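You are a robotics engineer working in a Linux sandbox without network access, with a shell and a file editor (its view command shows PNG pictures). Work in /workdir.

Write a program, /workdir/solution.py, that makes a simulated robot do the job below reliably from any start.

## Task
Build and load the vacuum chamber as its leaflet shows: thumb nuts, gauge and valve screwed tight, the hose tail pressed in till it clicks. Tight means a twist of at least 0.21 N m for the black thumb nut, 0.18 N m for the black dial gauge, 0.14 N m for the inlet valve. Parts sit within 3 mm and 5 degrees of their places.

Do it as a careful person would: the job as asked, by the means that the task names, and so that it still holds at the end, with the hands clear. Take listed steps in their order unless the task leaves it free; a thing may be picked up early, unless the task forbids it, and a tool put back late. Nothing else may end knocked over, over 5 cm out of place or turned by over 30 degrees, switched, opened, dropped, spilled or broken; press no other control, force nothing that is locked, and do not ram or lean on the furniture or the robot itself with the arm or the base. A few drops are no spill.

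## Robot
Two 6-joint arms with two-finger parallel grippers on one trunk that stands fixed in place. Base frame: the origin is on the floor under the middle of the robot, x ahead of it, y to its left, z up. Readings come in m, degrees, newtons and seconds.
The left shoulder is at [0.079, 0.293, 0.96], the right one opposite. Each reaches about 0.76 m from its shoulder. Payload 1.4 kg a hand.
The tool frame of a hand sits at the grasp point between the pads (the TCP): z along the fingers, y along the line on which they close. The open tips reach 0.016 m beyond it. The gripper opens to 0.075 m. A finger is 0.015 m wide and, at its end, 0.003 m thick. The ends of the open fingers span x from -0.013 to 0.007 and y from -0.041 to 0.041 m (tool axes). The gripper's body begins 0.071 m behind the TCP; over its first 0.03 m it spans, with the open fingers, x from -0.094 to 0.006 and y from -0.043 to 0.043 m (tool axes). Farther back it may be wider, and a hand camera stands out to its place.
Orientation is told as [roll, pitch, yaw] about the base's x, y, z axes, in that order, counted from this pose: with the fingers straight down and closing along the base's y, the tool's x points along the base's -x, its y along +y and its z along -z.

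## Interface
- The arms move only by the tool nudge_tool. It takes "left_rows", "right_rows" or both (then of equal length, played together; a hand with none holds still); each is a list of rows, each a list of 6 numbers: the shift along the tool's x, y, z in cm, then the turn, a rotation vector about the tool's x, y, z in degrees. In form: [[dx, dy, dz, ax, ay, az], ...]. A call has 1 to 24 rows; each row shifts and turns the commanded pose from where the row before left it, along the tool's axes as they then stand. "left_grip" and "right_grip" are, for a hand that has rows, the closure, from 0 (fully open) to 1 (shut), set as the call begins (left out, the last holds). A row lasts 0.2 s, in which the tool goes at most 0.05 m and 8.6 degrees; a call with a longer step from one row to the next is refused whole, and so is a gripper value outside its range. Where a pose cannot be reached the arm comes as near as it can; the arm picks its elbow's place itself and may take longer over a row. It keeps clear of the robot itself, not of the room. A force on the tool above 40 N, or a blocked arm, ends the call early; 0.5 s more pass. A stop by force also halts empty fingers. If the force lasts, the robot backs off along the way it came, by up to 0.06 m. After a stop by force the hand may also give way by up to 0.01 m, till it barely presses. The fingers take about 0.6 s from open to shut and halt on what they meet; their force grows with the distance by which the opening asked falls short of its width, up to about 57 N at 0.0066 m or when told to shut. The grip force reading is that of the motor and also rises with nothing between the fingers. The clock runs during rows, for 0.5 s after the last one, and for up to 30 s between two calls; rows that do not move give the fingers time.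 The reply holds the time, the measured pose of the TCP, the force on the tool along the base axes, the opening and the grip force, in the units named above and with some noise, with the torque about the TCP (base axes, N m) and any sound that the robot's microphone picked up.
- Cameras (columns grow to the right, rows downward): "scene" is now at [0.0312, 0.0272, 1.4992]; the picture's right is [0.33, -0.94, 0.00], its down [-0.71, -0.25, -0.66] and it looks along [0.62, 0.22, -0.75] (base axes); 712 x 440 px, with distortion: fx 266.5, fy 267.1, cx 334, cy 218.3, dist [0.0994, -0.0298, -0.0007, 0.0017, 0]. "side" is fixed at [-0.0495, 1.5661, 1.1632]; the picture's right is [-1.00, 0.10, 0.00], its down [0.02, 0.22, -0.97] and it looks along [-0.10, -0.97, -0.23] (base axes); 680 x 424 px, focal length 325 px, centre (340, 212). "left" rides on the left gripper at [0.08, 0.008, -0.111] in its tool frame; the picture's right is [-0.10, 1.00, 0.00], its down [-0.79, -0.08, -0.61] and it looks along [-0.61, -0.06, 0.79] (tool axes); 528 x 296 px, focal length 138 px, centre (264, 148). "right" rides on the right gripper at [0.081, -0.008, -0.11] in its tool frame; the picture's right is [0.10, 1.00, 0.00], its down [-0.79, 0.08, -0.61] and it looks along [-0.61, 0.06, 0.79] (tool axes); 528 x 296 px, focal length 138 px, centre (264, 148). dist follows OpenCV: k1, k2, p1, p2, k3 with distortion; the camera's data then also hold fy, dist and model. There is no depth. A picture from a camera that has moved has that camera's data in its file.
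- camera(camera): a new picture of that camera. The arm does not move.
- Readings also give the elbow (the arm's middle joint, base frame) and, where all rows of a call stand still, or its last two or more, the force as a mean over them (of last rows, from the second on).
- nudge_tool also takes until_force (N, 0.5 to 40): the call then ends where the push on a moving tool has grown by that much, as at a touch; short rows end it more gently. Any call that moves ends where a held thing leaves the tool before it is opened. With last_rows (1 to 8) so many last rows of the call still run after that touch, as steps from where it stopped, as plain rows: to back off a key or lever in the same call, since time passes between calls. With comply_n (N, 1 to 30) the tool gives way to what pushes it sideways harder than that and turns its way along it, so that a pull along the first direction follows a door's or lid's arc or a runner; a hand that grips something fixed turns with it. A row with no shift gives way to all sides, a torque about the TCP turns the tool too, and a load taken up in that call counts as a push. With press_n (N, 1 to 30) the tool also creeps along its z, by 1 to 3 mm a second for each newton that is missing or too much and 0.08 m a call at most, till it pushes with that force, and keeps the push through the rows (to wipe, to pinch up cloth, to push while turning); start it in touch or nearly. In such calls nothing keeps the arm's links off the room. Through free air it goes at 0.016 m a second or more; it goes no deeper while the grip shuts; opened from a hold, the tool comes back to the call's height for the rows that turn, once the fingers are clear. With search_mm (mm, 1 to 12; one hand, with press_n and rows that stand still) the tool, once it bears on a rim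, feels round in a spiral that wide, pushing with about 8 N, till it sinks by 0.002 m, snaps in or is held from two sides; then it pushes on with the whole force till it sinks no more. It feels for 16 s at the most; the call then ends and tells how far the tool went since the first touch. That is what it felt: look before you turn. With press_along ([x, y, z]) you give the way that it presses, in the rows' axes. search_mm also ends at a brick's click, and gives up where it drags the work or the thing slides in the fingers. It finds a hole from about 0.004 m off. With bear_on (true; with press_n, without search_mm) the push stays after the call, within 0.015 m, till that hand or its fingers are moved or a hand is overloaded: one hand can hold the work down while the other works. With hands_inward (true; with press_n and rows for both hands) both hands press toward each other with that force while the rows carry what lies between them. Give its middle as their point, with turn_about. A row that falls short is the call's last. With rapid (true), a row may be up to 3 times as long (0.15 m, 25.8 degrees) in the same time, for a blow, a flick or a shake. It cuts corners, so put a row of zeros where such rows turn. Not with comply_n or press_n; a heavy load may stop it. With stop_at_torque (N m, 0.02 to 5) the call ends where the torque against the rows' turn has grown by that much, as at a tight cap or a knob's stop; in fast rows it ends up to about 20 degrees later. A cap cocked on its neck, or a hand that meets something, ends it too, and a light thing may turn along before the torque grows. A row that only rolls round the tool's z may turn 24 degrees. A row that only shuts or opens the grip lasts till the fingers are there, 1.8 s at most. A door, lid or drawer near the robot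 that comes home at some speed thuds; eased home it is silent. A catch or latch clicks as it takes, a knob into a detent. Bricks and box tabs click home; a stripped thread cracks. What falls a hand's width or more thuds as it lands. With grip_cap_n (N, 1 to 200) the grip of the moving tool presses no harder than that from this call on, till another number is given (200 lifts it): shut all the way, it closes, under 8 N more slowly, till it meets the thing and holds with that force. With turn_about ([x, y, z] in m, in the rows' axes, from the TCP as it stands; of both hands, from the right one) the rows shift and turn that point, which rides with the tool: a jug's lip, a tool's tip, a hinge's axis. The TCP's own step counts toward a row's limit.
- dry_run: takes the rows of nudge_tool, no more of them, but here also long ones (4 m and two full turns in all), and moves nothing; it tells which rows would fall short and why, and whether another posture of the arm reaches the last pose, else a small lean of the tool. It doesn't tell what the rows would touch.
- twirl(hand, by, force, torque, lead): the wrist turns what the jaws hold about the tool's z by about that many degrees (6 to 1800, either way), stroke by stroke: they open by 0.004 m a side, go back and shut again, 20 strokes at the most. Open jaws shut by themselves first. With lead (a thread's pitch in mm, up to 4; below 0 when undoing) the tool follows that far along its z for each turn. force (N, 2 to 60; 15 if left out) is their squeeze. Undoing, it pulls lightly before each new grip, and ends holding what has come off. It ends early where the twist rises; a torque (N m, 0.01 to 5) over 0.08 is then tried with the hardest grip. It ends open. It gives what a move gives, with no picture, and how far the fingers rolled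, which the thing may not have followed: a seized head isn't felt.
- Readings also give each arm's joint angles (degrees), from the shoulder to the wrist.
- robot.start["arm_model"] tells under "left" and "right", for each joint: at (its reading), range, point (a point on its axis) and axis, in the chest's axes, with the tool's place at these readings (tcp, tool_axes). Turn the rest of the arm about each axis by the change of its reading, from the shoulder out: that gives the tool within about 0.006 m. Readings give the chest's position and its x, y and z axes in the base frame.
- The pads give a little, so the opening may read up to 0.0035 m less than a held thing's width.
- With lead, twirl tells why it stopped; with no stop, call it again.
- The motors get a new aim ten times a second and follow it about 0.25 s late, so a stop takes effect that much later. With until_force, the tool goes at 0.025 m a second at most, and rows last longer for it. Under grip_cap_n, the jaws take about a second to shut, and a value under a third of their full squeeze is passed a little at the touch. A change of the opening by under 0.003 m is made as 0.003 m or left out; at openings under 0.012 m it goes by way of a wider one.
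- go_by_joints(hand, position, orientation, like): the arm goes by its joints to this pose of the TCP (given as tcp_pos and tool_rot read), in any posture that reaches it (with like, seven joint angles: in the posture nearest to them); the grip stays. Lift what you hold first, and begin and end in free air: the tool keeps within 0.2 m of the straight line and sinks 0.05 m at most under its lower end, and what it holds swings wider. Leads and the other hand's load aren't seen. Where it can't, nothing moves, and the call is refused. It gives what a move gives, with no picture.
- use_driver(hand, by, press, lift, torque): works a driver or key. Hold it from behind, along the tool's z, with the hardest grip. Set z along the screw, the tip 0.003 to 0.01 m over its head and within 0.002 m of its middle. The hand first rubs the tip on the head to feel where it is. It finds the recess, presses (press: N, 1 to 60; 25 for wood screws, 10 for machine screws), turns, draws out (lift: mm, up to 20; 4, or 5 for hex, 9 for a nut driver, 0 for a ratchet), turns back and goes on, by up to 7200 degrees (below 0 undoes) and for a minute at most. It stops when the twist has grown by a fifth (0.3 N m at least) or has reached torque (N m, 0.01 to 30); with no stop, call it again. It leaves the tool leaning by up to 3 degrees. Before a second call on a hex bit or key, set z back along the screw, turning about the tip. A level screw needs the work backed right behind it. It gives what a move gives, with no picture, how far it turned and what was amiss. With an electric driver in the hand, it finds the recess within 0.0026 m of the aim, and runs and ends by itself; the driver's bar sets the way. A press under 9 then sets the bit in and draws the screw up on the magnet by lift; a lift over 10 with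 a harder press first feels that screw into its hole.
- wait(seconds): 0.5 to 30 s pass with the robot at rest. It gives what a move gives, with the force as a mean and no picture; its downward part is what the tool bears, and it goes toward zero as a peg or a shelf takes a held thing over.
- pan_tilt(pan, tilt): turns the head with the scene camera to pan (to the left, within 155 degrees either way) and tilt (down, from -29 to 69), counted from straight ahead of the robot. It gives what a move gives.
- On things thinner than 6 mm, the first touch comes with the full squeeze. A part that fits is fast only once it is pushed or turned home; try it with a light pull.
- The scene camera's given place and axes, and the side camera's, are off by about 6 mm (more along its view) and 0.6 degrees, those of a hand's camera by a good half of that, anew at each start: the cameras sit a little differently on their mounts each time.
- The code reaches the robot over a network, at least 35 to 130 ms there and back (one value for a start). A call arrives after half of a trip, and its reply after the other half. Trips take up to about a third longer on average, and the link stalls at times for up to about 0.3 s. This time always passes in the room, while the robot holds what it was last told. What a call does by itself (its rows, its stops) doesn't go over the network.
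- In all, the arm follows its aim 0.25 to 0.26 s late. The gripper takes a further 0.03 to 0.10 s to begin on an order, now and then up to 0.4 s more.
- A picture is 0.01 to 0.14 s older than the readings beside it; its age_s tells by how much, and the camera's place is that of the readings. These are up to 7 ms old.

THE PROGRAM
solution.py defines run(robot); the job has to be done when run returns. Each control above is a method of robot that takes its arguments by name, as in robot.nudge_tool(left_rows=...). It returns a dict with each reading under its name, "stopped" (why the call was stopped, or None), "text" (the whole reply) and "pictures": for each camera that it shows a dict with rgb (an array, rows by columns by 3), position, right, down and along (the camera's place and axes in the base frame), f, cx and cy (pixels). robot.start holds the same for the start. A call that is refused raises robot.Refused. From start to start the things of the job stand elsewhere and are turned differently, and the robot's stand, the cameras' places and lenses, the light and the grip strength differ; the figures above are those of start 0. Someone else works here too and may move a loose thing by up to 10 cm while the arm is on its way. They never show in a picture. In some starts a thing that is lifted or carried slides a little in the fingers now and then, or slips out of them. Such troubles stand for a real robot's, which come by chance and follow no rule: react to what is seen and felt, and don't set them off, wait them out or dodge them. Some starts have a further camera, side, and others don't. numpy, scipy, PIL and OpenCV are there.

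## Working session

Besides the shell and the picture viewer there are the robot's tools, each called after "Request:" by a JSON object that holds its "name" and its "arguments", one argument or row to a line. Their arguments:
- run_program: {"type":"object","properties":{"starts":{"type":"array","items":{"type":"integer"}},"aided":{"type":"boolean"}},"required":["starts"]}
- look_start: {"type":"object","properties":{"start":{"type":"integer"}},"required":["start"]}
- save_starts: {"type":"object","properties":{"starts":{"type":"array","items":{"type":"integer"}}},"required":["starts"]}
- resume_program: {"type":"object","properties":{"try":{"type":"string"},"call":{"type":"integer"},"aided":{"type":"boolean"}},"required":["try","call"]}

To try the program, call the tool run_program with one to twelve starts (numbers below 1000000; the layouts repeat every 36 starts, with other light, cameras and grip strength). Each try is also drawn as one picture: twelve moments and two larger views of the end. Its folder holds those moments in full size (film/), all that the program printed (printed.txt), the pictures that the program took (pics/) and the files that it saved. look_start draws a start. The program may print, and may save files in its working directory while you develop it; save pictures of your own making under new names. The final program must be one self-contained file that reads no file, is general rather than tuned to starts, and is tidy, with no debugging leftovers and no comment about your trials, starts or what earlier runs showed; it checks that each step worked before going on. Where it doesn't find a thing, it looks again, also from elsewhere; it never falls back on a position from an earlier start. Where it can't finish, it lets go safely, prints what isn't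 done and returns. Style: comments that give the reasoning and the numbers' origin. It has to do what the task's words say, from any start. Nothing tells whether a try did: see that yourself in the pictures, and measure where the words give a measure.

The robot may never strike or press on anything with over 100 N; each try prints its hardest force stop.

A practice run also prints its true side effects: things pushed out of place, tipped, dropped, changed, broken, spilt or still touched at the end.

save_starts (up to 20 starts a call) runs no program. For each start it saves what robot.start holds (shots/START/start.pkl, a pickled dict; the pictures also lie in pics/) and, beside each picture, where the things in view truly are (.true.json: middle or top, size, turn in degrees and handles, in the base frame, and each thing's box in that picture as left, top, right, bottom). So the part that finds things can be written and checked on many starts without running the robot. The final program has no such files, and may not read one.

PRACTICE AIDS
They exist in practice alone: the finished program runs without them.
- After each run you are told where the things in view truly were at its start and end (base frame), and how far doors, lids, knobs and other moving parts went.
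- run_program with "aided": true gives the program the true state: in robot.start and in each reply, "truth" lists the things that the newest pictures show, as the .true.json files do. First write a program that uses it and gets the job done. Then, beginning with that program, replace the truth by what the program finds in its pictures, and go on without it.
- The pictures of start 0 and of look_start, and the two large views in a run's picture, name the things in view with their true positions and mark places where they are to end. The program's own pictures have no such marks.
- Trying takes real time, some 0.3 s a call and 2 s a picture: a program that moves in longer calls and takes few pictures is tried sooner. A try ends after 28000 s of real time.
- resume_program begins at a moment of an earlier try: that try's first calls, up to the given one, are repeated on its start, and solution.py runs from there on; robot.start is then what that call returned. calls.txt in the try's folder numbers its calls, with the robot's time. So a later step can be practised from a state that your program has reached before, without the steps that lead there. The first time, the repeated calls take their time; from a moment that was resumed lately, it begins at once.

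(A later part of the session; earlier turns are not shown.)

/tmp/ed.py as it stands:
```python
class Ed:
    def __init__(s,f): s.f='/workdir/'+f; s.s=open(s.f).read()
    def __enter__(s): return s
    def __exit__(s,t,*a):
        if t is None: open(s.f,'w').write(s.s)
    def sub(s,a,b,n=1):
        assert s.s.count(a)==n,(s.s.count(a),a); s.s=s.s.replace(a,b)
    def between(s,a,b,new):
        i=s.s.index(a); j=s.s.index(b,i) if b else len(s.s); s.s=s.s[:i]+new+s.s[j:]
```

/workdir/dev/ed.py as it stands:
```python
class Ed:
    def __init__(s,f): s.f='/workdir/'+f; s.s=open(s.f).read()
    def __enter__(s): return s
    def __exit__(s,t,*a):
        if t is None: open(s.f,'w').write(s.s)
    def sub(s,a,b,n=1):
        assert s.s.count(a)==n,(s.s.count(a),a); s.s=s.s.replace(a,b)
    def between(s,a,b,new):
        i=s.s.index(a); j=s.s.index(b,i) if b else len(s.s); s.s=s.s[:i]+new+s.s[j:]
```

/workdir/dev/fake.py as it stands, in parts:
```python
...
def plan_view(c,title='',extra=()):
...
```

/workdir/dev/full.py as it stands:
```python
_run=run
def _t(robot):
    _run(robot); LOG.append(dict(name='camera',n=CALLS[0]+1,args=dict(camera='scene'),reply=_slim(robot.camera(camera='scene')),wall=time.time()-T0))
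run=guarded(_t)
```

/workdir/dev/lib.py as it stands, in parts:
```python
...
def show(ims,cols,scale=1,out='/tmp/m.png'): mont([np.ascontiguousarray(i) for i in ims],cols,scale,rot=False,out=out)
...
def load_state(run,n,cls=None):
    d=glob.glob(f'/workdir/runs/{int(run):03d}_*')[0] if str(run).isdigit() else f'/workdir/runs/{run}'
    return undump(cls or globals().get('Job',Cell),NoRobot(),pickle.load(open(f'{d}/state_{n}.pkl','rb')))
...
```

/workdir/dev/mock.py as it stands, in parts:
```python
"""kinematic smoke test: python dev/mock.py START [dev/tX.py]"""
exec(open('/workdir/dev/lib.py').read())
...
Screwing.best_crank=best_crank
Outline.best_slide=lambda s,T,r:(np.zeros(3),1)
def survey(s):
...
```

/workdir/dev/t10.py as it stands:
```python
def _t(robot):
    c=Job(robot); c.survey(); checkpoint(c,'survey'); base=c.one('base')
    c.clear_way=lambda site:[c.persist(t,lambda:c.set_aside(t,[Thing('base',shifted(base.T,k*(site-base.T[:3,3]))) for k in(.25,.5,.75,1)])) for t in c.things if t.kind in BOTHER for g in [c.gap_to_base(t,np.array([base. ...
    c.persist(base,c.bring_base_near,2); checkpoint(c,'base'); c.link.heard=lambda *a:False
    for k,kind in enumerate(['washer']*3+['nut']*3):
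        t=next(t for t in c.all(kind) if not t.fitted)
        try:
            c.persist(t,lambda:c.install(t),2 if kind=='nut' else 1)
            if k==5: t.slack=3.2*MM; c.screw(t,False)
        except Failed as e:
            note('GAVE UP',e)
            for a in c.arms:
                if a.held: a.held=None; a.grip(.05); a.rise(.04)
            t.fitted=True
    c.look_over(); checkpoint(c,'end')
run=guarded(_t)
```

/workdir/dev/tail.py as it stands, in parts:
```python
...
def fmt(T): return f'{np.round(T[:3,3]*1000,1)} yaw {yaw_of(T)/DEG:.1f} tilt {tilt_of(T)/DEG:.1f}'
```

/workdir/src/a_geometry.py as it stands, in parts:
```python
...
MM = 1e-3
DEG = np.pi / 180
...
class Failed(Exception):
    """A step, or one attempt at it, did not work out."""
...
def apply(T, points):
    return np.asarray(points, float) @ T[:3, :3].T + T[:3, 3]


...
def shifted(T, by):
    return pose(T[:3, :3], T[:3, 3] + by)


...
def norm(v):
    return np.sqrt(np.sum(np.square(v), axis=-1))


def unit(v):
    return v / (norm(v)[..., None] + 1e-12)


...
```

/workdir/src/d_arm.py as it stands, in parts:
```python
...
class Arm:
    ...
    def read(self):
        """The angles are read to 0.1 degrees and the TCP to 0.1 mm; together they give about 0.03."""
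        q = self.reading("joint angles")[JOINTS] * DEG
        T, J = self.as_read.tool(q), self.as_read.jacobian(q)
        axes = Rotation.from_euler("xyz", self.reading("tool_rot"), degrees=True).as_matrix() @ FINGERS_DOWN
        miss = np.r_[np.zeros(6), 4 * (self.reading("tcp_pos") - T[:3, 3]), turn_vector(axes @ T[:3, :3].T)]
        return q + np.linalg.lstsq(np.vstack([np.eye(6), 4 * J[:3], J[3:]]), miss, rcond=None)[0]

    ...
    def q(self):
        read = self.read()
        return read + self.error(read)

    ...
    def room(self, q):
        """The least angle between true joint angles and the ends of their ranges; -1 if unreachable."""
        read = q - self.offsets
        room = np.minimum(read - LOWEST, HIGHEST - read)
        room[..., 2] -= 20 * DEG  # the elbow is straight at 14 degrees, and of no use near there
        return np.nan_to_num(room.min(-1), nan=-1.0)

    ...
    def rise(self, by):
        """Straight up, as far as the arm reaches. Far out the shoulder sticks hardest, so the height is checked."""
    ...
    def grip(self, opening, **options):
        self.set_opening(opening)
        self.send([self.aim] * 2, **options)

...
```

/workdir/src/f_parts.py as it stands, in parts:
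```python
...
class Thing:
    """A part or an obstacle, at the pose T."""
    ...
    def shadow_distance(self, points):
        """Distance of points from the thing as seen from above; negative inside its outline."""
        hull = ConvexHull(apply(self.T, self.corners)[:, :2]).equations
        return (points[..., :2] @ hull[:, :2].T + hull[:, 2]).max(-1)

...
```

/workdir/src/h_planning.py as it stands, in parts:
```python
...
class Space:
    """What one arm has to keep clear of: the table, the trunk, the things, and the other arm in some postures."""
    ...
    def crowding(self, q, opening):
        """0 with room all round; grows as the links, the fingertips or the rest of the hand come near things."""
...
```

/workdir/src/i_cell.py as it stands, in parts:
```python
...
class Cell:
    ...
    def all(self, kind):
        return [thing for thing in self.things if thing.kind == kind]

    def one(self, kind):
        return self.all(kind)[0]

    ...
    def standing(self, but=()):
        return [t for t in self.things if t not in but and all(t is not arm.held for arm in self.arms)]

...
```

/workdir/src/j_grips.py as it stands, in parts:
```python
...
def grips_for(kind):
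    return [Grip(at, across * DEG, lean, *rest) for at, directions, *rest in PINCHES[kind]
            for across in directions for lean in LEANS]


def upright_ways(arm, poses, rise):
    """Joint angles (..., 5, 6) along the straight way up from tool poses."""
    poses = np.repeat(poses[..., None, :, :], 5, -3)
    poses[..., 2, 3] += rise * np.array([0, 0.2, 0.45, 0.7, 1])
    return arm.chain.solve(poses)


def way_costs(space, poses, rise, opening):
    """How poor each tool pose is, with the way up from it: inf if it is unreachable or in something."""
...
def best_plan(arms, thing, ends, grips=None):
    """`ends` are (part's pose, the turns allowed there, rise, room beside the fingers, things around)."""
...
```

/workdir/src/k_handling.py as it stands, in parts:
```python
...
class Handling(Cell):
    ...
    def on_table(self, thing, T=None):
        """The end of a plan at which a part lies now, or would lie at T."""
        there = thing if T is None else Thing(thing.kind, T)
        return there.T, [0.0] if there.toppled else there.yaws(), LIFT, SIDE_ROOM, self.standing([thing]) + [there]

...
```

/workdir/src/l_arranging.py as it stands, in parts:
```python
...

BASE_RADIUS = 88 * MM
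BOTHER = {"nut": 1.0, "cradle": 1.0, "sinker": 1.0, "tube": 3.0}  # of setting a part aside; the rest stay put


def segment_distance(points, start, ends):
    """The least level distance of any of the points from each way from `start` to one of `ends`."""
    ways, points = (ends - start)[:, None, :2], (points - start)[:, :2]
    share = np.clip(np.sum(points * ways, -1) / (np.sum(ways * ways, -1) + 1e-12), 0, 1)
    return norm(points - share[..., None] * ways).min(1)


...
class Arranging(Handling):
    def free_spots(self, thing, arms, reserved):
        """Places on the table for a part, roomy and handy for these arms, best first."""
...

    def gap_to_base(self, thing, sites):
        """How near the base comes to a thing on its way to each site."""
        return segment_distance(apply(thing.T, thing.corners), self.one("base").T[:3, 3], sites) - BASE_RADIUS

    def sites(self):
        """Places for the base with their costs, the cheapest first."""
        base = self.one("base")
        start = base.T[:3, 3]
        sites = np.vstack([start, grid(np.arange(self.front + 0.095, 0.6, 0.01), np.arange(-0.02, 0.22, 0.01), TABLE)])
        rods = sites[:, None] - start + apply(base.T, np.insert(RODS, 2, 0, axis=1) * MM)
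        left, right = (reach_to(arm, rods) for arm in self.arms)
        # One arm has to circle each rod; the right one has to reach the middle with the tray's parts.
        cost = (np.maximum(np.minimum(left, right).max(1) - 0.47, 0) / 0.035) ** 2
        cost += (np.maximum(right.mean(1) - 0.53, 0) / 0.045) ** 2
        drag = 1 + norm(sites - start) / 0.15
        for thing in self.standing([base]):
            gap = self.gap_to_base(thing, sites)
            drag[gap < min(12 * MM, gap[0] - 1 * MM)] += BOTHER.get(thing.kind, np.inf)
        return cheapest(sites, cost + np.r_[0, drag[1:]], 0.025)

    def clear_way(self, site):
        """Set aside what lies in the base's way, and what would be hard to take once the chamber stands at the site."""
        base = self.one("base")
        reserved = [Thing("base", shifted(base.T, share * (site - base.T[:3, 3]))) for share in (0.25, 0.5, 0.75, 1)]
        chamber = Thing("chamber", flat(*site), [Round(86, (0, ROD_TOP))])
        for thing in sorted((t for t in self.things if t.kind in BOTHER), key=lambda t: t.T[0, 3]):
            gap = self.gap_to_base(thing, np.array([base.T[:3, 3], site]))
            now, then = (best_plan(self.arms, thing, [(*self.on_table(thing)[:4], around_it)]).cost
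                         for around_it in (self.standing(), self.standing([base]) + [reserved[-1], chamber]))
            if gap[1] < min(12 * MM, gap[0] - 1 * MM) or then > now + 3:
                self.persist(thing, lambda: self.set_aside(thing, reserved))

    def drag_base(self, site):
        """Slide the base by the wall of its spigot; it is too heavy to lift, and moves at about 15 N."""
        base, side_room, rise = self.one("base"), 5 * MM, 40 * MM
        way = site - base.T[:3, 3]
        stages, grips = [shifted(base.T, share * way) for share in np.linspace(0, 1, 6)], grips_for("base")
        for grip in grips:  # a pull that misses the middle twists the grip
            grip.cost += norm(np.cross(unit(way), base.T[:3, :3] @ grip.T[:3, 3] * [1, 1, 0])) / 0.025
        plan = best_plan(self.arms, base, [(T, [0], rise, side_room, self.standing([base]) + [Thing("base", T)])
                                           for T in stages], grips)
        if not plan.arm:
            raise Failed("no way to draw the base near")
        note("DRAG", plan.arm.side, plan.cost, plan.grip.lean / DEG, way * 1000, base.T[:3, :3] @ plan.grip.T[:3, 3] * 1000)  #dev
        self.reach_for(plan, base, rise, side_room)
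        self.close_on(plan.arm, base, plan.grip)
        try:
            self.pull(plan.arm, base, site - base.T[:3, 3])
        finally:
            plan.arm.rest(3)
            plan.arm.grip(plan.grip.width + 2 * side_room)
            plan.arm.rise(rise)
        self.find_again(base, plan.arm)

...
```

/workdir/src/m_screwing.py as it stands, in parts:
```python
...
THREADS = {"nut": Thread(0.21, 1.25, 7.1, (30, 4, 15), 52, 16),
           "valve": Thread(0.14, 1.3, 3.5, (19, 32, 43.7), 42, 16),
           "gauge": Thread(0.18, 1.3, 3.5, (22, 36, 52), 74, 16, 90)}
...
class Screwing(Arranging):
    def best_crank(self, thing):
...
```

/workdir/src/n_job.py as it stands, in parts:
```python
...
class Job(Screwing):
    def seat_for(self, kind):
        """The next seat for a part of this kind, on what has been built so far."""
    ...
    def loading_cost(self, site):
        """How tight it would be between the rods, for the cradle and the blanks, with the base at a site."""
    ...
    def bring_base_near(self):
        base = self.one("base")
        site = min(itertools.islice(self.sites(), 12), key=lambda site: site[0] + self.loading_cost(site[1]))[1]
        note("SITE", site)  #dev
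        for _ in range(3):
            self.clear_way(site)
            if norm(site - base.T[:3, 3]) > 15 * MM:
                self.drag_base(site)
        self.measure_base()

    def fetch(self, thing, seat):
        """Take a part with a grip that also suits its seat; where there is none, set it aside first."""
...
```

```bash
cd /workdir && grep -n "PLAN cradle" /tmp/mock.txt | head -2; awk '/PLAN cradle/{f=1} f' /tmp/mock.txt | grep -v "anchor\|held\|sank" | head -50
```

```text
43:66 PLAN cradle left 4.25 30.00 [0. 0.]
81:122 PLAN cradle left 3.50 30.00 [180.   0.]
66 PLAN cradle left 4.25 30.00 [0. 0.]
68   sight cradle [0. 0. 0.] 0.00 0.90 0.90
70   sight cradle [0. 0. 0.] 0.00 0.90 0.90
76   at grasp [-0.01 -0.37 -0.  ] [-0.05  0.05 -0.16]
77   opening 30.00 0.0
81   watch 2.83 True [-197.08 -172.99   83.41]
85     miss [ 1.23 -0.37] 0.25 askew 0.20 above 12.80
90     miss [-0.43  0.5 ] 0.25 askew 0.19 above 5.01
93     under 4.99 at [-0.03 -0.17 -0.24] [-2.16  0.94]
94     down [-6.36  2.96 -6.06] [ 0.6   1.28 -0.11]
96 FAILED the cradle does not go into its seat
100   watch 2.83 True [-197.08 -172.99   83.41]
104     miss [ 1.04 -0.19] 0.11 askew 0.20 above 12.84
108     miss [0.1 0.3] 0.11 askew 0.07 above 5.00
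109     under 4.99 at [-0.1  -0.3  -0.07] [-2.22  0.81]
110     down [-6.21  2.89 -6.05] [ 0.58  1.24 -0.11]
112 FAILED the cradle does not go into its seat
122 PLAN cradle left 3.50 30.00 [180.   0.]
125   sight cradle [0. 0. 0.] 0.00 0.90 0.90
127   sight cradle [0. 0. 0.] 0.00 0.90 0.90
130   at grasp [-0.06 -0.04  0.02] [-0.   -0.1   0.31]
131   opening 30.00 0.0
136   watch 2.84 True [-197.08 -172.99   83.41]
140     miss [1.38 0.5 ] 0.27 askew 0.31 above 13.08
145     miss [-0.41 -0.3 ] 0.15 askew 0.20 above 5.01
148     under 4.99 at [0.02 0.08 0.03] [-2.1   1.19]
149     down [-6.08  3.27 -6.13] [0.69 1.25 0.05]
151 FAILED the cradle does not go into its seat
155   watch 2.84 True [-197.08 -172.99   83.41]
159     miss [ 1.16 -0.08] -0.01 askew 0.26 above 12.87
163     miss [0.31 0.36] -0.01 askew 0.13 above 5.01
166     under 4.99 at [0.06 0.12 0.03] [-2.07  1.23]
167     down [-6.04  3.3  -6.16] [0.7  1.24 0.05]
169 FAILED the cradle does not go into its seat
179 PLAN cradle left 3.50 30.00 [0. 0.]
181   sight cradle [0. 0. 0.] 0.00 0.90 0.90
183   sight cradle [0. 0. 0.] 0.00 0.90 0.90
185   at grasp [-0.15 -0.07 -0.  ] [0.08 0.07 0.03]
186   opening 30.00 0.0
190   watch 2.83 True [-197.08 -172.99   83.41]
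194     miss [1.93 1.02] 0.43 askew 0.39 above 13.13
200     miss [-0.5   0.09] 0.28 askew 0.28 above 5.02
203     under 4.99 at [ 0.2  -0.1   0.01] [-1.92  1.01]
204     down [-6.21  3.26 -6.21] [0.79 1.22 0.01]
206 FAILED the cradle does not go into its seat
210   watch 2.95 False [-202.75  -91.32   60.55]
216     miss [1.73 1.16] 0.36 askew 0.39 above 13.13
220     miss [-0.43 -0.17] 0.19 askew 0.29 above 5.01
224     under 4.99 at [-0.01 -0.25 -0.07] [-2.13  0.86]
225     down [-6.09  2.93 -6.15] [ 0.7   1.16 -0.12]
```

```bash
cd /workdir && python - <<'E'
exec(open('dev/ed.py').read())
with Ed('dev/mock.py') as e:
    e.sub("Outline.best_slide=","_lo=Handling.lower\nHandling.lower=lambda s,*a:(_lo(s,*a),True)[1]\nOutline.best_slide=")
E
(timeout 550 python dev/mock.py 6 dev/full.py -v > /tmp/mock.txt 2>&1 &  timeout 550 python dev/mock.py 3 dev/t10.py -v > /tmp/mock2.txt 2>&1; wait); grep -E "FAILED|GAVE|Trace|Error|wall|calls|DRAG|ASIDE|PLAN|CRANK|no way" /tmp/mock.txt | grep -v CHECKP | cut -c1-150; echo; grep -E "FAILED|GAVE|Trace|Error|wall|calls|DRAG|ASIDE|PLAN|CRANK|no way" /tmp/mock2.txt | grep -v CHECKP| cut -c1-150
```

```text
4 DRAG left 8.59 47.00 [-135.    3.    0.] [34.54 29.64 29.8 ]
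31 PLAN black gasket left 1.72 30.00 [180. 150.]
66 PLAN cradle left 4.25 30.00 [0. 0.]
99 PLAN blank right 1.58 30.00 [180. 270.]
134 PLAN blank right 1.30 24.00 [180. 270.]
165 PLAN blank right 2.62 18.00 [180. 270.]
198 PLAN sinker left 1.03 18.00 [180.   0.]
230 PLAN tube left 0.90 30.00 [ 10. 150.]
262 PLAN red gasket left 1.25 42.00 [280.   0.]
289 PLAN lid right 0.58 24.00 [0. 0.]
328 PLAN washer left 0.86 24.00 [120. 130.]
358 PLAN washer right 1.04 24.00 [190. 230.]
389 PLAN washer right 1.67 30.00 [180. 220.]
416 PLAN nut left 2.56 42.00 [230. 130.]
446 CRANK nut left 210.00 12.00
472 PLAN nut left 0.85 12.00 [100. 150.]
509 CRANK nut left 220.00 18.00
535 PLAN nut left 0.61 24.00 [ 90. 150.]
565 CRANK nut left 150.00 36.00
599 FAILED the fingers have slipped off the nut
603 CRANK nut left 150.00 30.00
610 FAILED the fingers have slipped off the nut
614 CRANK nut left 150.00 30.00
622 CRANK nut left 220.00 18.00
629 CRANK nut left 200.00 18.00
637 CRANK nut left 150.00 30.00
645 CRANK nut left 220.00 18.00
653 CRANK nut left 200.00 18.00
661 CRANK nut left 150.00 30.00
669 CRANK nut left 220.00 18.00
677 CRANK nut left 200.00 18.00
685 PLAN ring right 0.97 24.00 [170. 210.]
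709 PLAN ring right 0.73 24.00 [160. 210.]
730 PLAN valve right 0.63 24.00 [ 0. 40.]
756 CRANK valve left 150.00 30.00
777 FAILED the fingers have slipped off the valve
781 CRANK valve left 150.00 24.00
789 PLAN gauge right 1.62 30.00 [  0. 310.]
821 CRANK gauge left 160.00 18.00
855 PLAN tail right 0.74 24.00 [180. 170.]
912 wall 101.79 cpu 103.78
calls 912 sim s 1787

4 ASIDE nut left 0.51 18.00 [449.  56. 740.] yaw 28.0 tilt 0.0 [386.8 260.  740. ] yaw 0.0 tilt 0.0
25 ASIDE nut right 0.46 18.00 [450.6 -31.2 740. ] yaw 0.0 tilt 0.0 [ 386.8 -170.   740. ] yaw 0.0 tilt 0.0
46 DRAG right 68.96 47.00 [-165.  -49.    0.] [ 28.25 -35.68  29.8 ]
74 PLAN washer right 0.46 18.00 [190. 220.]
105 PLAN washer right 0.56 24.00 [190. 230.]
136 PLAN washer right 0.85 30.00 [180. 210.]
165 PLAN nut left 0.84 24.00 [  0. 140.]
196 PLAN nut right 1.10 36.00 [210. 230.]
231 PLAN nut left 0.93 36.00 [280. 150.]
259 CRANK nut right 130.00 47.00
266 GAVE UP the fingers have slipped off the nut
266   no way right 0.02
270 wall 34.28 cpu 32.88
calls 270 sim s 482
```

```bash
cd /workdir && grep -h "DRAG\|SITE" runs/034_start*/notes.txt 2>/dev/null | cut -c1-140 || ls; ls; cat dev/dry.py dev/dryall.sh; cat dev/n.sh
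```

```text
  34 SITE [0.39 0.07 0.74]
  63 DRAG left 4.07 47.00 [-38.79 -78.27  -0.29] [35.27 28.93 29.64]
  34 SITE [0.43 0.1  0.74]
  76 DRAG left 2.80 47.00 [-55.59 -28.26  -0.23] [-27.44 -36.27  29.85]
  34 SITE [0.4  0.06 0.74]
  54 DRAG right 3.70 47.00 [-80.87 -10.05  -0.17] [ 35.77 -28.23  29.73]
  34 SITE [0.46 0.09 0.74]
  75 DRAG left 3.01 47.00 [-165.66  -25.01   -0.1 ] [-23.21 -39.17  29.78]
  34 SITE [ 0.46 -0.02  0.74]
  75 DRAG right 7.92 52.00 [-167.21  -48.07   -0.25] [ 33.7  -30.62  29.07]
  34 SITE [0.4  0.08 0.74]
  50 DRAG left 4.93 47.00 [-81.56  10.78  -0.38] [35.67 28.31 29.76]
  34 SITE [ 0.41 -0.02  0.74]
  34 DRAG left 3.58 47.00 [-144.27  -75.8    -0.51] [34.75 29.43 29.77]
  34 SITE [0.37 0.06 0.74]
  86 DRAG left 3.64 47.00 [-124.28  -62.07    0.03] [37.4  26.01 29.74]
backups
build.py
dev
pics
runs
shots
solution.py
src
start0
exec(open('/workdir/dev/fake.py').read())
import time
class Dry(Job):
    out=None
    def persist(s,t,a):
        try: a()
        except Failed as e: s.out.append(f'!!{e}')
    def take(s,plan,t): s.cur=t; s.out.append(f'aside {t.kind[:4]} {plan.arm.side[0]}{plan.cost:.1f}')
    def put_down(s,arm,T): s.cur.T=T
    def reach_for(s,arm,t,g,*a): s.out.append(f'drag {arm.side[0]} lean{g.lean/DEG:.0f} c{g.cost:.1f}')
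    def close_on(s,*a): pass
    def pull(s,arm,t,way): t.T=shifted(t.T,way); s.out.append(f'{np.round(t.T[:2,3],2)}')
    def find_again(s,*a): pass
    def measure_base(s): pass
    def fetch(s,plan,t,seat): s.out.append(f'{t.kind[:3]}{plan.arm.side[0].upper()}{plan.cost:.0f}'); return plan.arm
    def put_in(s,arm,t,seat):
        t.T=seat.target.T@seat.at; t.fitted=True; t.on_tray=False
        if t.kind in THREADS: k=s.best_crank(t); s.out[-1]+=f'({k.arm.side[0]}{k.span/DEG:.0f})'
for n in ('rest','grip','rise'): setattr(Arm,n,lambda *a,**k:None)
def note(*a): pass
ims=[]
for s in map(int,sys.argv[2:]):
    c=load_state('fake',s,Dry); c.out=[]; t0=time.time()
    for n in c.all('nut'):
        if c.one('tray').shadow_distance(n.T[:3,3])<.005: n.T=next(c.free_spots(n,c.arms[:1],[]))
    c.persist(None,c.bring_base_near); ims.append(plan_view(c,str(s)))
    for kind,seat in c.seats():
        t=c.loose(kind); c.persist(t,lambda:c.install(t,seat))
        if not t.fitted: t.T=seat.target.T@seat.at; t.fitted=True
    print(s,' '.join(c.out),f'{time.time()-t0:.0f}s',flush=True)
show(ims,4,out=sys.argv[1])
cd /workdir
(OMP_NUM_THREADS=1 python dev/dry.py /tmp/a.png $(seq 0 11) > /tmp/a.txt 2>&1 &  OMP_NUM_THREADS=1 python dev/dry.py /tmp/b.png $(seq 12 23) > /tmp/b.txt 2>&1; wait); cat /tmp/a.txt /tmp/b.txt | sed -E 's/ (was|rin|tai|tub|red|sin|lid)[LR][012]//g; s/ nut[LR][012]//g; s/ val[LR][012]/ v/; s/ gau[LR][0123]/ g/'
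awk -v a=$2 -v b=$3 '$1>=a && $1<=b' runs/$1/notes.txt | grep -vE "${4:-kept|sank|CHECKP}" | sed -E 's/ +/ /g; s/\[ /[/g; s/ \]/]/g' | cut -c1-140
```

```bash
cd /workdir && cat > dev/dry.py <<'E'
exec(open('/workdir/dev/fake.py').read())
import time
class Dry(Job):
    out=None
    def persist(s,t,a):
        try: a()
        except Failed as e: s.out.append(f'!!{e}')
    def take(s,plan,t): s.cur=t; s.out.append(f'{t.kind[:3]}{plan.arm.side[0].upper()}{plan.cost:.0f}')
    def put_down(s,arm,T): s.cur.T=T; s.out[-1]='aside-'+s.out[-1]
    def reach_for(s,plan,t,*a): s.out.append(f'drag {plan.arm.side[0]} lean{plan.grip.lean/DEG:.0f} c{plan.cost/3:.1f}')
    def close_on(s,*a): pass
    def pull(s,arm,t,way): t.T=shifted(t.T,way); s.out.append(f'{np.round(t.T[:2,3],2)}')
    def find_again(s,*a): pass
    def measure_base(s): pass
    def install(s,t):
        seat=s.seat_for(t.kind)
        s.persist(t,lambda:s.fetch(t,seat))
        t.T=seat.place; t.fitted=True; t.on_tray=False
        if t.kind in THREADS: k=s.best_crank(t); s.out[-1]+=f'({k.arm.side[0]}{k.span/DEG:.0f})'
for n in ('rest','grip','rise'): setattr(Arm,n,lambda *a,**k:None)
def note(*a): pass
def checkpoint(*a): pass
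ims=[]
for s in map(int,sys.argv[2:]):
    c=load_state('fake',s,Dry); c.out=[]; t0=time.time()
    for n in c.all('nut'):
        if c.one('tray').shadow_distance(n.T[:3,3])<.005: n.T=next(c.free_spots(n,c.arms[:1],[]))
    c.persist(None,c.bring_base_near); ims.append(plan_view(c,str(s)))
    for kind in ORDER:
        t=next(t for t in c.all(kind) if not t.fitted); c.persist(t,lambda:c.install(t))
    print(s,' '.join(c.out),f'{time.time()-t0:.0f}s',flush=True)
show(ims,4,out=sys.argv[1])
E
python - <<'E'
exec(open('dev/ed.py').read())
with Ed('src/l_arranging.py') as e:
    e.sub("""            grip.cost += norm(np.cross(unit(way), base.T[:3, :3] @ grip.T[:3, 3] * [1, 1, 0])) / 0.025
""","""            miss = norm(np.cross(unit(way), base.T[:3, :3] @ grip.T[:3, 3] * [1, 1, 0]))
            grip.cost = (grip.cost + miss / 0.025) * len(stages) / 2
""")
E
timeout 570 bash dev/dryall.sh
```

```text
0 drag l lean47 c4.1 [0.4  0.08] blaL2 craL3 blaR2 blaR1 blaR3(l220)(l210)(l170) v(l160) g(l200) 23s
1 aside-nutR1 drag l lean47 c4.1 [0.39 0.06] blaL2 craL3 blaR2 blaR1 blaR2(l220)(l210)(l160) v(l160) g(l200) 32s
2 aside-sinL1 aside-nutL0 drag l lean47 c2.8 [0.46 0.09] blaL2 craL3 blaR2 blaR6 blaR4 aside-lidR2 lidR3(l220)(l160)(l150) v(l160) g(l140) 26s
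3 aside-nutL1 aside-nutR0 drag r lean47 c24.7 [ 0.46 -0.02] blaL2 craL3 blaR2 blaR1 blaR2(r220)(l220)(r130) v(r140) g(l140) 25s
4 aside-nutR1 drag l lean47 c4.4 [0.42 0.04] blaL2 craL3 blaR2 blaR1 blaR2(r210)(l220)(l150) v(l150) g(l160) 29s
5 aside-nutR0 drag l lean47 c3.2 [ 0.41 -0.02] blaL2 aside-craR2 craR3 blaR1 blaR1 blaR2(r220)(l220)(r150) v(r160) g(l150) 26s
6 drag r lean47 c4.2 [0.42 0.06] blaL2 craL4 blaR2 blaR1 blaR2(l200)(l210)(l150) v(l150) g(l190) 20s
7 aside-nutL1 aside-nutL1 drag l lean47 c4.9 [0.45 0.08] blaL2 craL3 blaR2 blaR2 blaR4(l220)(l220)(l140) v(l140) g(l160) 19s
8 aside-nutL1 aside-nutL0 drag l lean36 c5.1 [0.46 0.07] aside-nutL8 blaL2 craL4 blaR2 blaR2 blaR4(l200)(l220)(l140) v(l140) g(l150) 22s
9 drag l lean47 c3.5 [0.38 0.06] blaL2 craL6 blaR2 blaR1 blaR2(l220) !!neither hand can take the nut(l210)(l230) v(l200) g(l210) 31s
10 aside-nutL1 aside-nutL1 drag r lean47 c3.4 [0.41 0.08] blaL2 craL3 blaR2 blaR1 blaR3(l160) nutR3(l220)(l220) v(l160) g(l210) 27s
11 aside-sinL1 aside-nutR0 drag l lean12 c5.9 [ 0.44 -0.02] blaL2 craL3 blaR2 blaR1 blaR2(l150)(r160)(r220) v(l150) g(r150) 34s
12 aside-nutL1 drag l lean47 c3.8 [0.47 0.11] blaL2 craL4 blaR3 aside-blaR2 blaL7 blaR4(l210)(l220)(l140) v(l150) g(l150) 25s
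13 aside-nutL1 drag l lean47 c4.5 [0.46 0.11] aside-craL13 blaL2 craL3 blaR2 blaR9 blaR4 !!neither hand can take the red gasket(l200)(l220)(l140) v(l150) g(l160) 22s
14 aside-sinL1 aside-nutR1 drag l lean47 c2.7 [0.42 0.1 ] blaL2 craL3 blaR2 blaR2 blaR4 lidR3(l210)(l220)(l200) v(l220) g(l160) 32s
15 aside-nutR0 drag l lean47 c4.7 [0.41 0.11] blaL2 craL3 blaR1 blaR1 blaR3(l220)(l210)(l170) v(l230) g(l210) 26s
16 aside-nutR0 drag r lean47 c2.9 [0.4  0.08] blaL2 craL3 blaR2 blaR1 blaR2(l220)(l210)(l160) v(l160) g(l200) 32s
17 aside-sinL1 drag r lean47 c3.3 [0.4  0.04] blaL2 craL3 blaR2 blaR1 blaR2(l200)(l210)(l150) v(l150) g(l210) 22s
18 drag r lean47 c4.9 [0.41 0.02] blaL2 aside-craL3 craR3 blaR2 blaR1 blaR2(l220)(l210)(r160) v(l150) g(l150) 24s
19 aside-sinL1 drag l lean47 c4.5 [0.45 0.03] blaL2 craL3 blaR2 blaR1 blaR3(r200)(l220)(l130) v(l140) g(l150) 25s
20 aside-nutL1 aside-nutR0 aside-nutL0 drag l lean47 c4.1 [ 0.37 -0.02] blaL2 craL3 blaR2 blaR1 blaR2(r210)(l220)(r160) v(r200) g(l170) 31s
21 drag l lean12 c3.4 [0.41 0.  ] blaL2 craL3 blaR2 blaR1 blaR2(l160)(r160)(l220) v(l150) g(r150) 21s
22 aside-nutR0 drag l lean47 c4.7 [0.41 0.1 ] blaL2 craL4 blaR2 blaR2 blaR3(l220)(l210)(l160) v(l170) g(l200) 26s
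23 aside-nutR0 drag l lean47 c4.1 [0.42 0.07] blaL2 aside-craL9 craL4 blaR2 blaR1 blaR2(l210)(l210)(l150) v(l150) g(l200) 28s
```

```bash
cd /workdir && cat > /tmp/q.py <<'E'
exec(open('/workdir/dev/fake.py').read())
def note(*a): pass
c=load_state('fake',9,Job)
print('front',c.front)
for t in c.things:
    if not t.on_tray: print(t.kind,fmt(t.T))
base=c.one('base')
for n in c.all('nut'): print(best_plan(c.arms,n,[c.on_table(n)]).cost)
base.T[:2,3]=.38,.06
for n in c.all('nut'): print(best_plan(c.arms,n,[c.on_table(n)]).cost)
c=load_state('fake',3,Job)
print('front',c.front)
for t in c.things:
    if not t.on_tray: print(t.kind,fmt(t.T))
for cost,s in itertools.islice(c.sites(),12): print(cost,s,c.loading_cost(s))
E
python /tmp/q.py; python - <<'E'
import cv2
a=cv2.imread('/tmp/a.png'); h,w=a.shape[:2]; H,W=h//3,w//4
import numpy as np
cv2.imwrite('/tmp/m.png',cv2.resize(np.hstack([a[:H,3*W:],a[2*H:,W:2*W]]),None,fx=1.6,fy=1.6))
E
```

```text
front 0.2620000000000001
base [493. 124. 740.] yaw -94.0 tilt 0.0
lid [548.1 -87.9 752. ] yaw -72.0 tilt 0.0
red gasket [583. 507. 740.] yaw 89.0 tilt 0.0
black gasket [389. 496. 752.] yaw -85.0 tilt 0.0
cradle [329. 352. 740.] yaw -17.0 tilt 0.0
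sinker [319. 254. 740.] yaw -106.0 tilt 0.0
tube [552. 371. 740.] yaw -94.0 tilt 0.0
nut [386. 279. 740.] yaw -132.0 tilt 0.0
tray [ 317. -193.  740.] yaw -83.8 tilt 0.0
battens [389. 496. 740.] yaw 0.0 tilt 0.0
clutter [ 317. -193.  740.] yaw -83.8 tilt 0.0
nut [405.8 -87.2 740. ] yaw 0.0 tilt 0.0
nut [321.9 177.3 740. ] yaw 0.0 tilt 0.0
0.3842931164548218
inf
0.3219298236370014
0.3842931164548218
inf
0.7870734163793315
front 0.3620000000000002
base [622.  29. 740.] yaw -93.0 tilt 0.0
lid [ 640.6 -238.7  752. ] yaw -96.0 tilt 0.0
red gasket [672. 371. 740.] yaw 175.0 tilt 0.0
black gasket [493. 371. 752.] yaw -104.0 tilt 0.0
cradle [463. 177. 740.] yaw -103.0 tilt 0.0
sinker [393. 147. 740.] yaw 111.0 tilt 0.0
tube [583. 213. 740.] yaw 100.0 tilt 0.0
nut [449.  56. 740.] yaw 28.0 tilt 0.0
nut [ 636. -111.  740.] yaw -124.0 tilt 0.0
tray [ 455. -282.  740.] yaw -91.0 tilt 0.0
battens [493. 371. 740.] yaw 0.0 tilt 0.0
clutter [ 455. -282.  740.] yaw -91.0 tilt 0.0
nut [450.6 -31.2 740. ] yaw 0.0 tilt 0.0
7.278509771966963 [0.46 0.09 0.74] 7.207967075211428
8.848464688397815 [ 0.46 -0.02  0.74] 3.302333682035594
9.093301467851191 [0.46 0.06 0.74] 4.494898914653331
9.305870609390954 [0.46 0.02 0.74] 3.650302417366543
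10.317703798503716 [0.46 0.12 0.74] 8.394665472966931
10.758341103756823 [0.49 0.08 0.74] 8.555177570819954
11.17337481629463 [0.46 0.15 0.74] 8.80736096254656
12.207786357731266 [0.48 0.04 0.74] 5.056146168836159
12.444921011599138 [ 0.49 -0.02  0.74] 4.135012187906493
12.807283147240884 [0.46 0.18 0.74] 9.728512696815727
13.467767597326773 [0.49 0.11 0.74] 8.909517428571037
13.920031080542806 [0.49 0.01 0.74] 4.64635680804764
```

View /tmp/m.png

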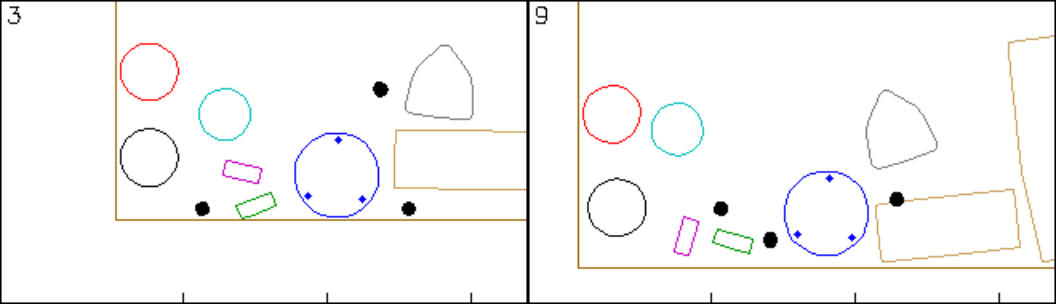

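```bash
cd /workdir && cat > /tmp/q.py <<'E'
exec(open('/workdir/dev/fake.py').read())
def note(*a): pass
c=load_state('fake',3,Job); base=c.one('base')
c.things=[t for t in c.things if t.kind!='nut']
for site in ([.46,-.02,.74],[.46,.02,.74],[.46,.06,.74]):
    way=np.array(site)-base.T[:3,3]
    stages,grips=[shifted(base.T,s*way) for s in np.linspace(0,1,6)],grips_for('base')
    for g in grips: g.cost=(g.cost+norm(np.cross(unit(way), base.T[:3, :3] @ g.T[:3, 3] * [1, 1, 0]))/.025)*3
    for arm in c.arms:
        p=best_plan([arm],base,[(T,[0],.04,.005,c.standing([base])+[Thing('base',T)]) for T in stages],grips)
        if not p.arm: print(site,arm.side,'none'); continue
        print(site,arm.side,p.cost/3,p.grip.cost/3,p.grip.lean/DEG,base.T[:3,:3]@p.grip.T[:3,3]*1000)
        for T in stages[::2]+stages[-1:]:
            sp=Space(arm,c.standing([base])+[Thing('base',T)]); q=upright_ways(arm,T@p.grip.T,.04)
            print('   ',way_costs(sp,(T@p.grip.T)[None],.04,.0126),sp.crowding(q,.0126).max(),arm.room(q).min()/DEG,q[0]/DEG)
E
python /tmp/q.py
```

```text
[0.46, -0.02, 0.74] left none
[0.46, -0.02, 0.74] right 24.71769403088025 2.5934499696234843 47.0 [ 28.25 -35.68  29.8 ]
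    [11.37] 10.625636073354878 16.014175044918293 [ 23.21  76.11  40.28  19.15  72.84 -16.73]
    [10.99] 10.625636073354915 55.832085346162295 [ 24.06  57.2   78.9   -0.75  73.44 -16.1 ]
    [10.98] 10.62563607335247 52.087204182806936 [ 25.17  45.49 102.91 -13.27  74.22 -15.28]
    [11.01] 10.62563607335371 41.903477381513625 [ 25.86  40.55 113.1  -18.65  74.71 -14.77]
[0.46, 0.02, 0.74] left none
[0.46, 0.02, 0.74] right 24.428936387478288 2.387882134940316 47.0 [ 28.25 -35.68  29.8 ]
    [11.37] 10.625636073354878 16.014175044918293 [ 23.21  76.11  40.28  19.15  72.84 -16.73]
    [10.97] 10.625636073354915 53.118870597706746 [ 25.69  58.57  76.2    0.26  74.59 -14.9 ]
    [10.91] 10.625636073353034 56.581345366880996 [ 28.82  47.77  98.42 -11.73  76.81 -12.62]
    [10.91] 10.62563607335247 47.32055996611482 [ 30.72  43.31 107.68 -16.81  78.17 -11.27]
[0.46, 0.06, 0.74] left none
[0.46, 0.06, 0.74] right 4.564696632678742 2.00271689276831 52.0 [ 33.96 -30.32  29.08]
    [1.57] 0.3483013748584647 13.069890791880754 [ 21.41  79.11  36.66  18.08  62.7  -23.78]
    [1.28] 0.6325994733751807 49.707115828366504 [ 25.26  61.92  72.36  -1.7   65.51 -20.85]
    [0.84] 0.3483013748584225 61.87580810583947 [ 29.97  52.14  93.12 -14.    69.02 -17.44]
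    [0.79] 0.3483013748584167 53.533668993293695 [ 32.73  48.28 101.45 -19.14  71.1  -15.52]
```

```bash
cd /workdir && python - <<'E'
exec(open('dev/ed.py').read())
with Ed('src/l_arranging.py') as e:
    e.sub('''    def gap_to_base(self, thing, sites):
        """How near the base comes to a thing on its way to each site."""
        return segment_distance(apply(thing.T, thing.corners), self.one("base").T[:3, 3], sites) - BASE_RADIUS
''','''    def in_the_way(self, thing, sites):
        """Whether the base would come too near a thing on its way to each site."""
        start = self.one("base").T[:3, 3]
        gap = segment_distance(apply(thing.T, thing.corners), start, np.vstack([start, sites])) - BASE_RADIUS
        return gap[1:] < min(12 * MM, gap[0] - 1 * MM)
''')
    e.sub('''            gap = self.gap_to_base(thing, sites)
            drag[gap < min(12 * MM, gap[0] - 1 * MM)] += BOTHER.get(thing.kind, np.inf)
''','''            drag[self.in_the_way(thing, sites)] += BOTHER.get(thing.kind, np.inf)
''')
    e.sub('''            gap = self.gap_to_base(thing, np.array([base.T[:3, 3], site]))
''','')
    e.sub("if gap[1] < min(12 * MM, gap[0] - 1 * MM) or then > now + 3:","if self.in_the_way(thing, site) or then > now + 3:")
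    e.between('    def drag_base(self, site):','        if not plan.arm:\n            raise Failed("no way to draw','''    def drag_plan(self, site):
        base = self.one("base")
        way, grips = site - base.T[:3, 3], grips_for("base")
        stages = [Thing("base", shifted(base.T, share * way)) for share in np.linspace(0, 1, 6)]
        things = [t for t in self.standing([base]) if not self.in_the_way(t, site)]
        for grip in grips:  # a pull that misses the middle twists the grip
            miss = norm(np.cross(unit(way), base.T[:3, :3] @ grip.T[:3, 3] * [1, 1, 0]))
            grip.cost = (grip.cost + miss / 0.025) * len(stages) / 2
        return best_plan(self.arms, base, [(t.T, [0], DRAG_RISE, DRAG_ROOM, things + [t]) for t in stages], grips)

    def drag_base(self, site):
        """Slide the base by the wall of its spigot; it is too heavy to lift, and moves at about 15 N."""
        base, plan = self.one("base"), self.drag_plan(site)
''')
    e.sub("plan.grip.lean / DEG, way * 1000, base.T","plan.grip.lean / DEG, (site - base.T[:3, 3]) * 1000, base.T")
    e.sub("self.reach_for(plan, base, rise, side_room)","self.reach_for(plan, base, DRAG_RISE, DRAG_ROOM)")
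    e.sub("""plan.grip.width + 2 * side_room)
            plan.arm.rise(rise)""","""plan.grip.width + 2 * DRAG_ROOM)
            plan.arm.rise(DRAG_RISE)""")
    e.sub("BASE_RADIUS = 88 * MM\n","BASE_RADIUS = 88 * MM\nDRAG_RISE, DRAG_ROOM = 40 * MM, 5 * MM  # the fingers' way down to the spigot, and their room beside it\n")
with Ed('src/n_job.py') as e:
    e.sub("""        site = min(itertools.islice(self.sites(), 12), key=lambda site: site[0] + self.loading_cost(site[1]))[1]
""","""        sites = [(cost + self.loading_cost(site), site) for cost, site in itertools.islice(self.sites(), 12)]
        sites = sorted(sites, key=lambda site: site[0])[:5]
        site = min(sites, key=lambda site: site[0] + np.clip(self.drag_plan(site[1]).cost, 15, 75) / 12)[1]
""")
E
sed -n '/def drag_base/,/def pull/p' src/l_arranging.py; (OMP_NUM_THREADS=1 python dev/dry.py /tmp/a.png 3 8 11 > /tmp/a.txt 2>&1 &  OMP_NUM_THREADS=1 python dev/dry.py /tmp/b.png 6 21 2 > /tmp/b.txt 2>&1; wait); cat /tmp/a.txt /tmp/b.txt | sed -E 's/ (was|rin|tai|tub|red|sin|lid)[LR][012]//g; s/ nut[LR][012]//g; s/ val[LR][012]/ v/; s/ gau[LR][0123]/ g/'
```

```text
    def drag_base(self, site):
        """Slide the base by the wall of its spigot; it is too heavy to lift, and moves at about 15 N."""
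        base, plan = self.one("base"), self.drag_plan(site)
        if not plan.arm:
            raise Failed("no way to draw the base near")
        note("DRAG", plan.arm.side, plan.cost, plan.grip.lean / DEG, (site - base.T[:3, 3]) * 1000, base.T[:3, :3] @ plan.grip.T[:3, 3] * 1000)  #dev
        self.reach_for(plan, base, DRAG_RISE, DRAG_ROOM)
        self.close_on(plan.arm, base, plan.grip)
        try:
            self.pull(plan.arm, base, site - base.T[:3, 3])
        finally:
            plan.arm.rest(3)
            plan.arm.grip(plan.grip.width + 2 * DRAG_ROOM)
            plan.arm.rise(DRAG_RISE)
        self.find_again(base, plan.arm)

    def pull(self, arm, thing, way):
3 aside-sinL1 aside-nutL0 aside-nutR0 !!no free place for the cradle drag r lean52 c4.9 [0.46 0.06] blaL2 craL4 blaR2 blaR2 blaR3(l230)(l220)(l140) v(l140) g(l150) 28s
8 aside-nutL1 aside-nutL0 drag l lean36 c5.1 [0.46 0.07] aside-nutL8 blaL2 craL4 blaR2 blaR2 blaR4(l200)(l220)(l140) v(l140) g(l150) 29s
11 aside-sinL1 aside-nutR0 drag l lean12 c5.9 [ 0.44 -0.02] blaL2 craL3 blaR2 blaR1 blaR2(l150)(r160)(r220) v(l150) g(r150) 34s
6 drag r lean47 c4.2 [0.42 0.06] blaL2 craL4 blaR2 blaR1 blaR2(l200)(l210)(l150) v(l150) g(l190) 32s
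21 drag l lean12 c3.4 [0.41 0.  ] blaL2 craL3 blaR2 blaR1 blaR2(l160)(r160)(l220) v(l150) g(r150) 33s
2 aside-sinL1 aside-nutL0 drag l lean47 c2.8 [0.46 0.09] blaL2 craL3 blaR2 blaR6 blaR4 aside-lidR2 lidR3(l220)(l160)(l150) v(l160) g(l140) 26s
```

```bash
cd /workdir && cat > /tmp/q.py <<'E'
import sys
sys.argv=['x','/tmp/x.png']
src=open('/workdir/dev/dry.py').read().split('ims=[]')[0]
exec(src)
c=load_state('fake',3,Dry); c.out=[]
_fs=Dry.free_spots
def fs(s,t,arms,res):
    L=list(_fs(s,t,arms,res)); print(t.kind,[a.side for a in arms],len(L),[tuple(np.round(T[:2,3],2)) for T in L[:8]]); return iter(L)
Dry.free_spots=fs
c.persist(None,c.bring_base_near); print(c.out)
show([cv2.resize(plan_view(c,'3'),None,fx=2,fy=2)],1,out='/tmp/m.png')
E
rm -f /tmp/m.png; python /tmp/q.py | sed 's/np.float64//g'
```

```text
sinker ['left'] 1 [((0.41), (0.27))]
nut ['left'] 23 [((0.4), (0.21)), ((0.39), (-0.09)), ((0.39), (0.33)), ((0.39), (0.42)), ((0.39), (-0.13)), ((0.39), (0.38)), ((0.43), (-0.1)), ((0.49), (0.26))]
nut ['right'] 21 [((0.39), (-0.09)), ((0.39), (-0.13)), ((0.45), (-0.1)), ((0.39), (-0.17)), ((0.39), (-0.21)), ((0.49), (-0.1)), ((0.39), (-0.25)), ((0.39), (-0.29))]
cradle ['left'] 0 []
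['aside-sinL1', 'aside-nutL0', 'aside-nutR0', '!!no free place for the cradle', 'drag r lean52 c4.9', '[0.46 0.06]']
```

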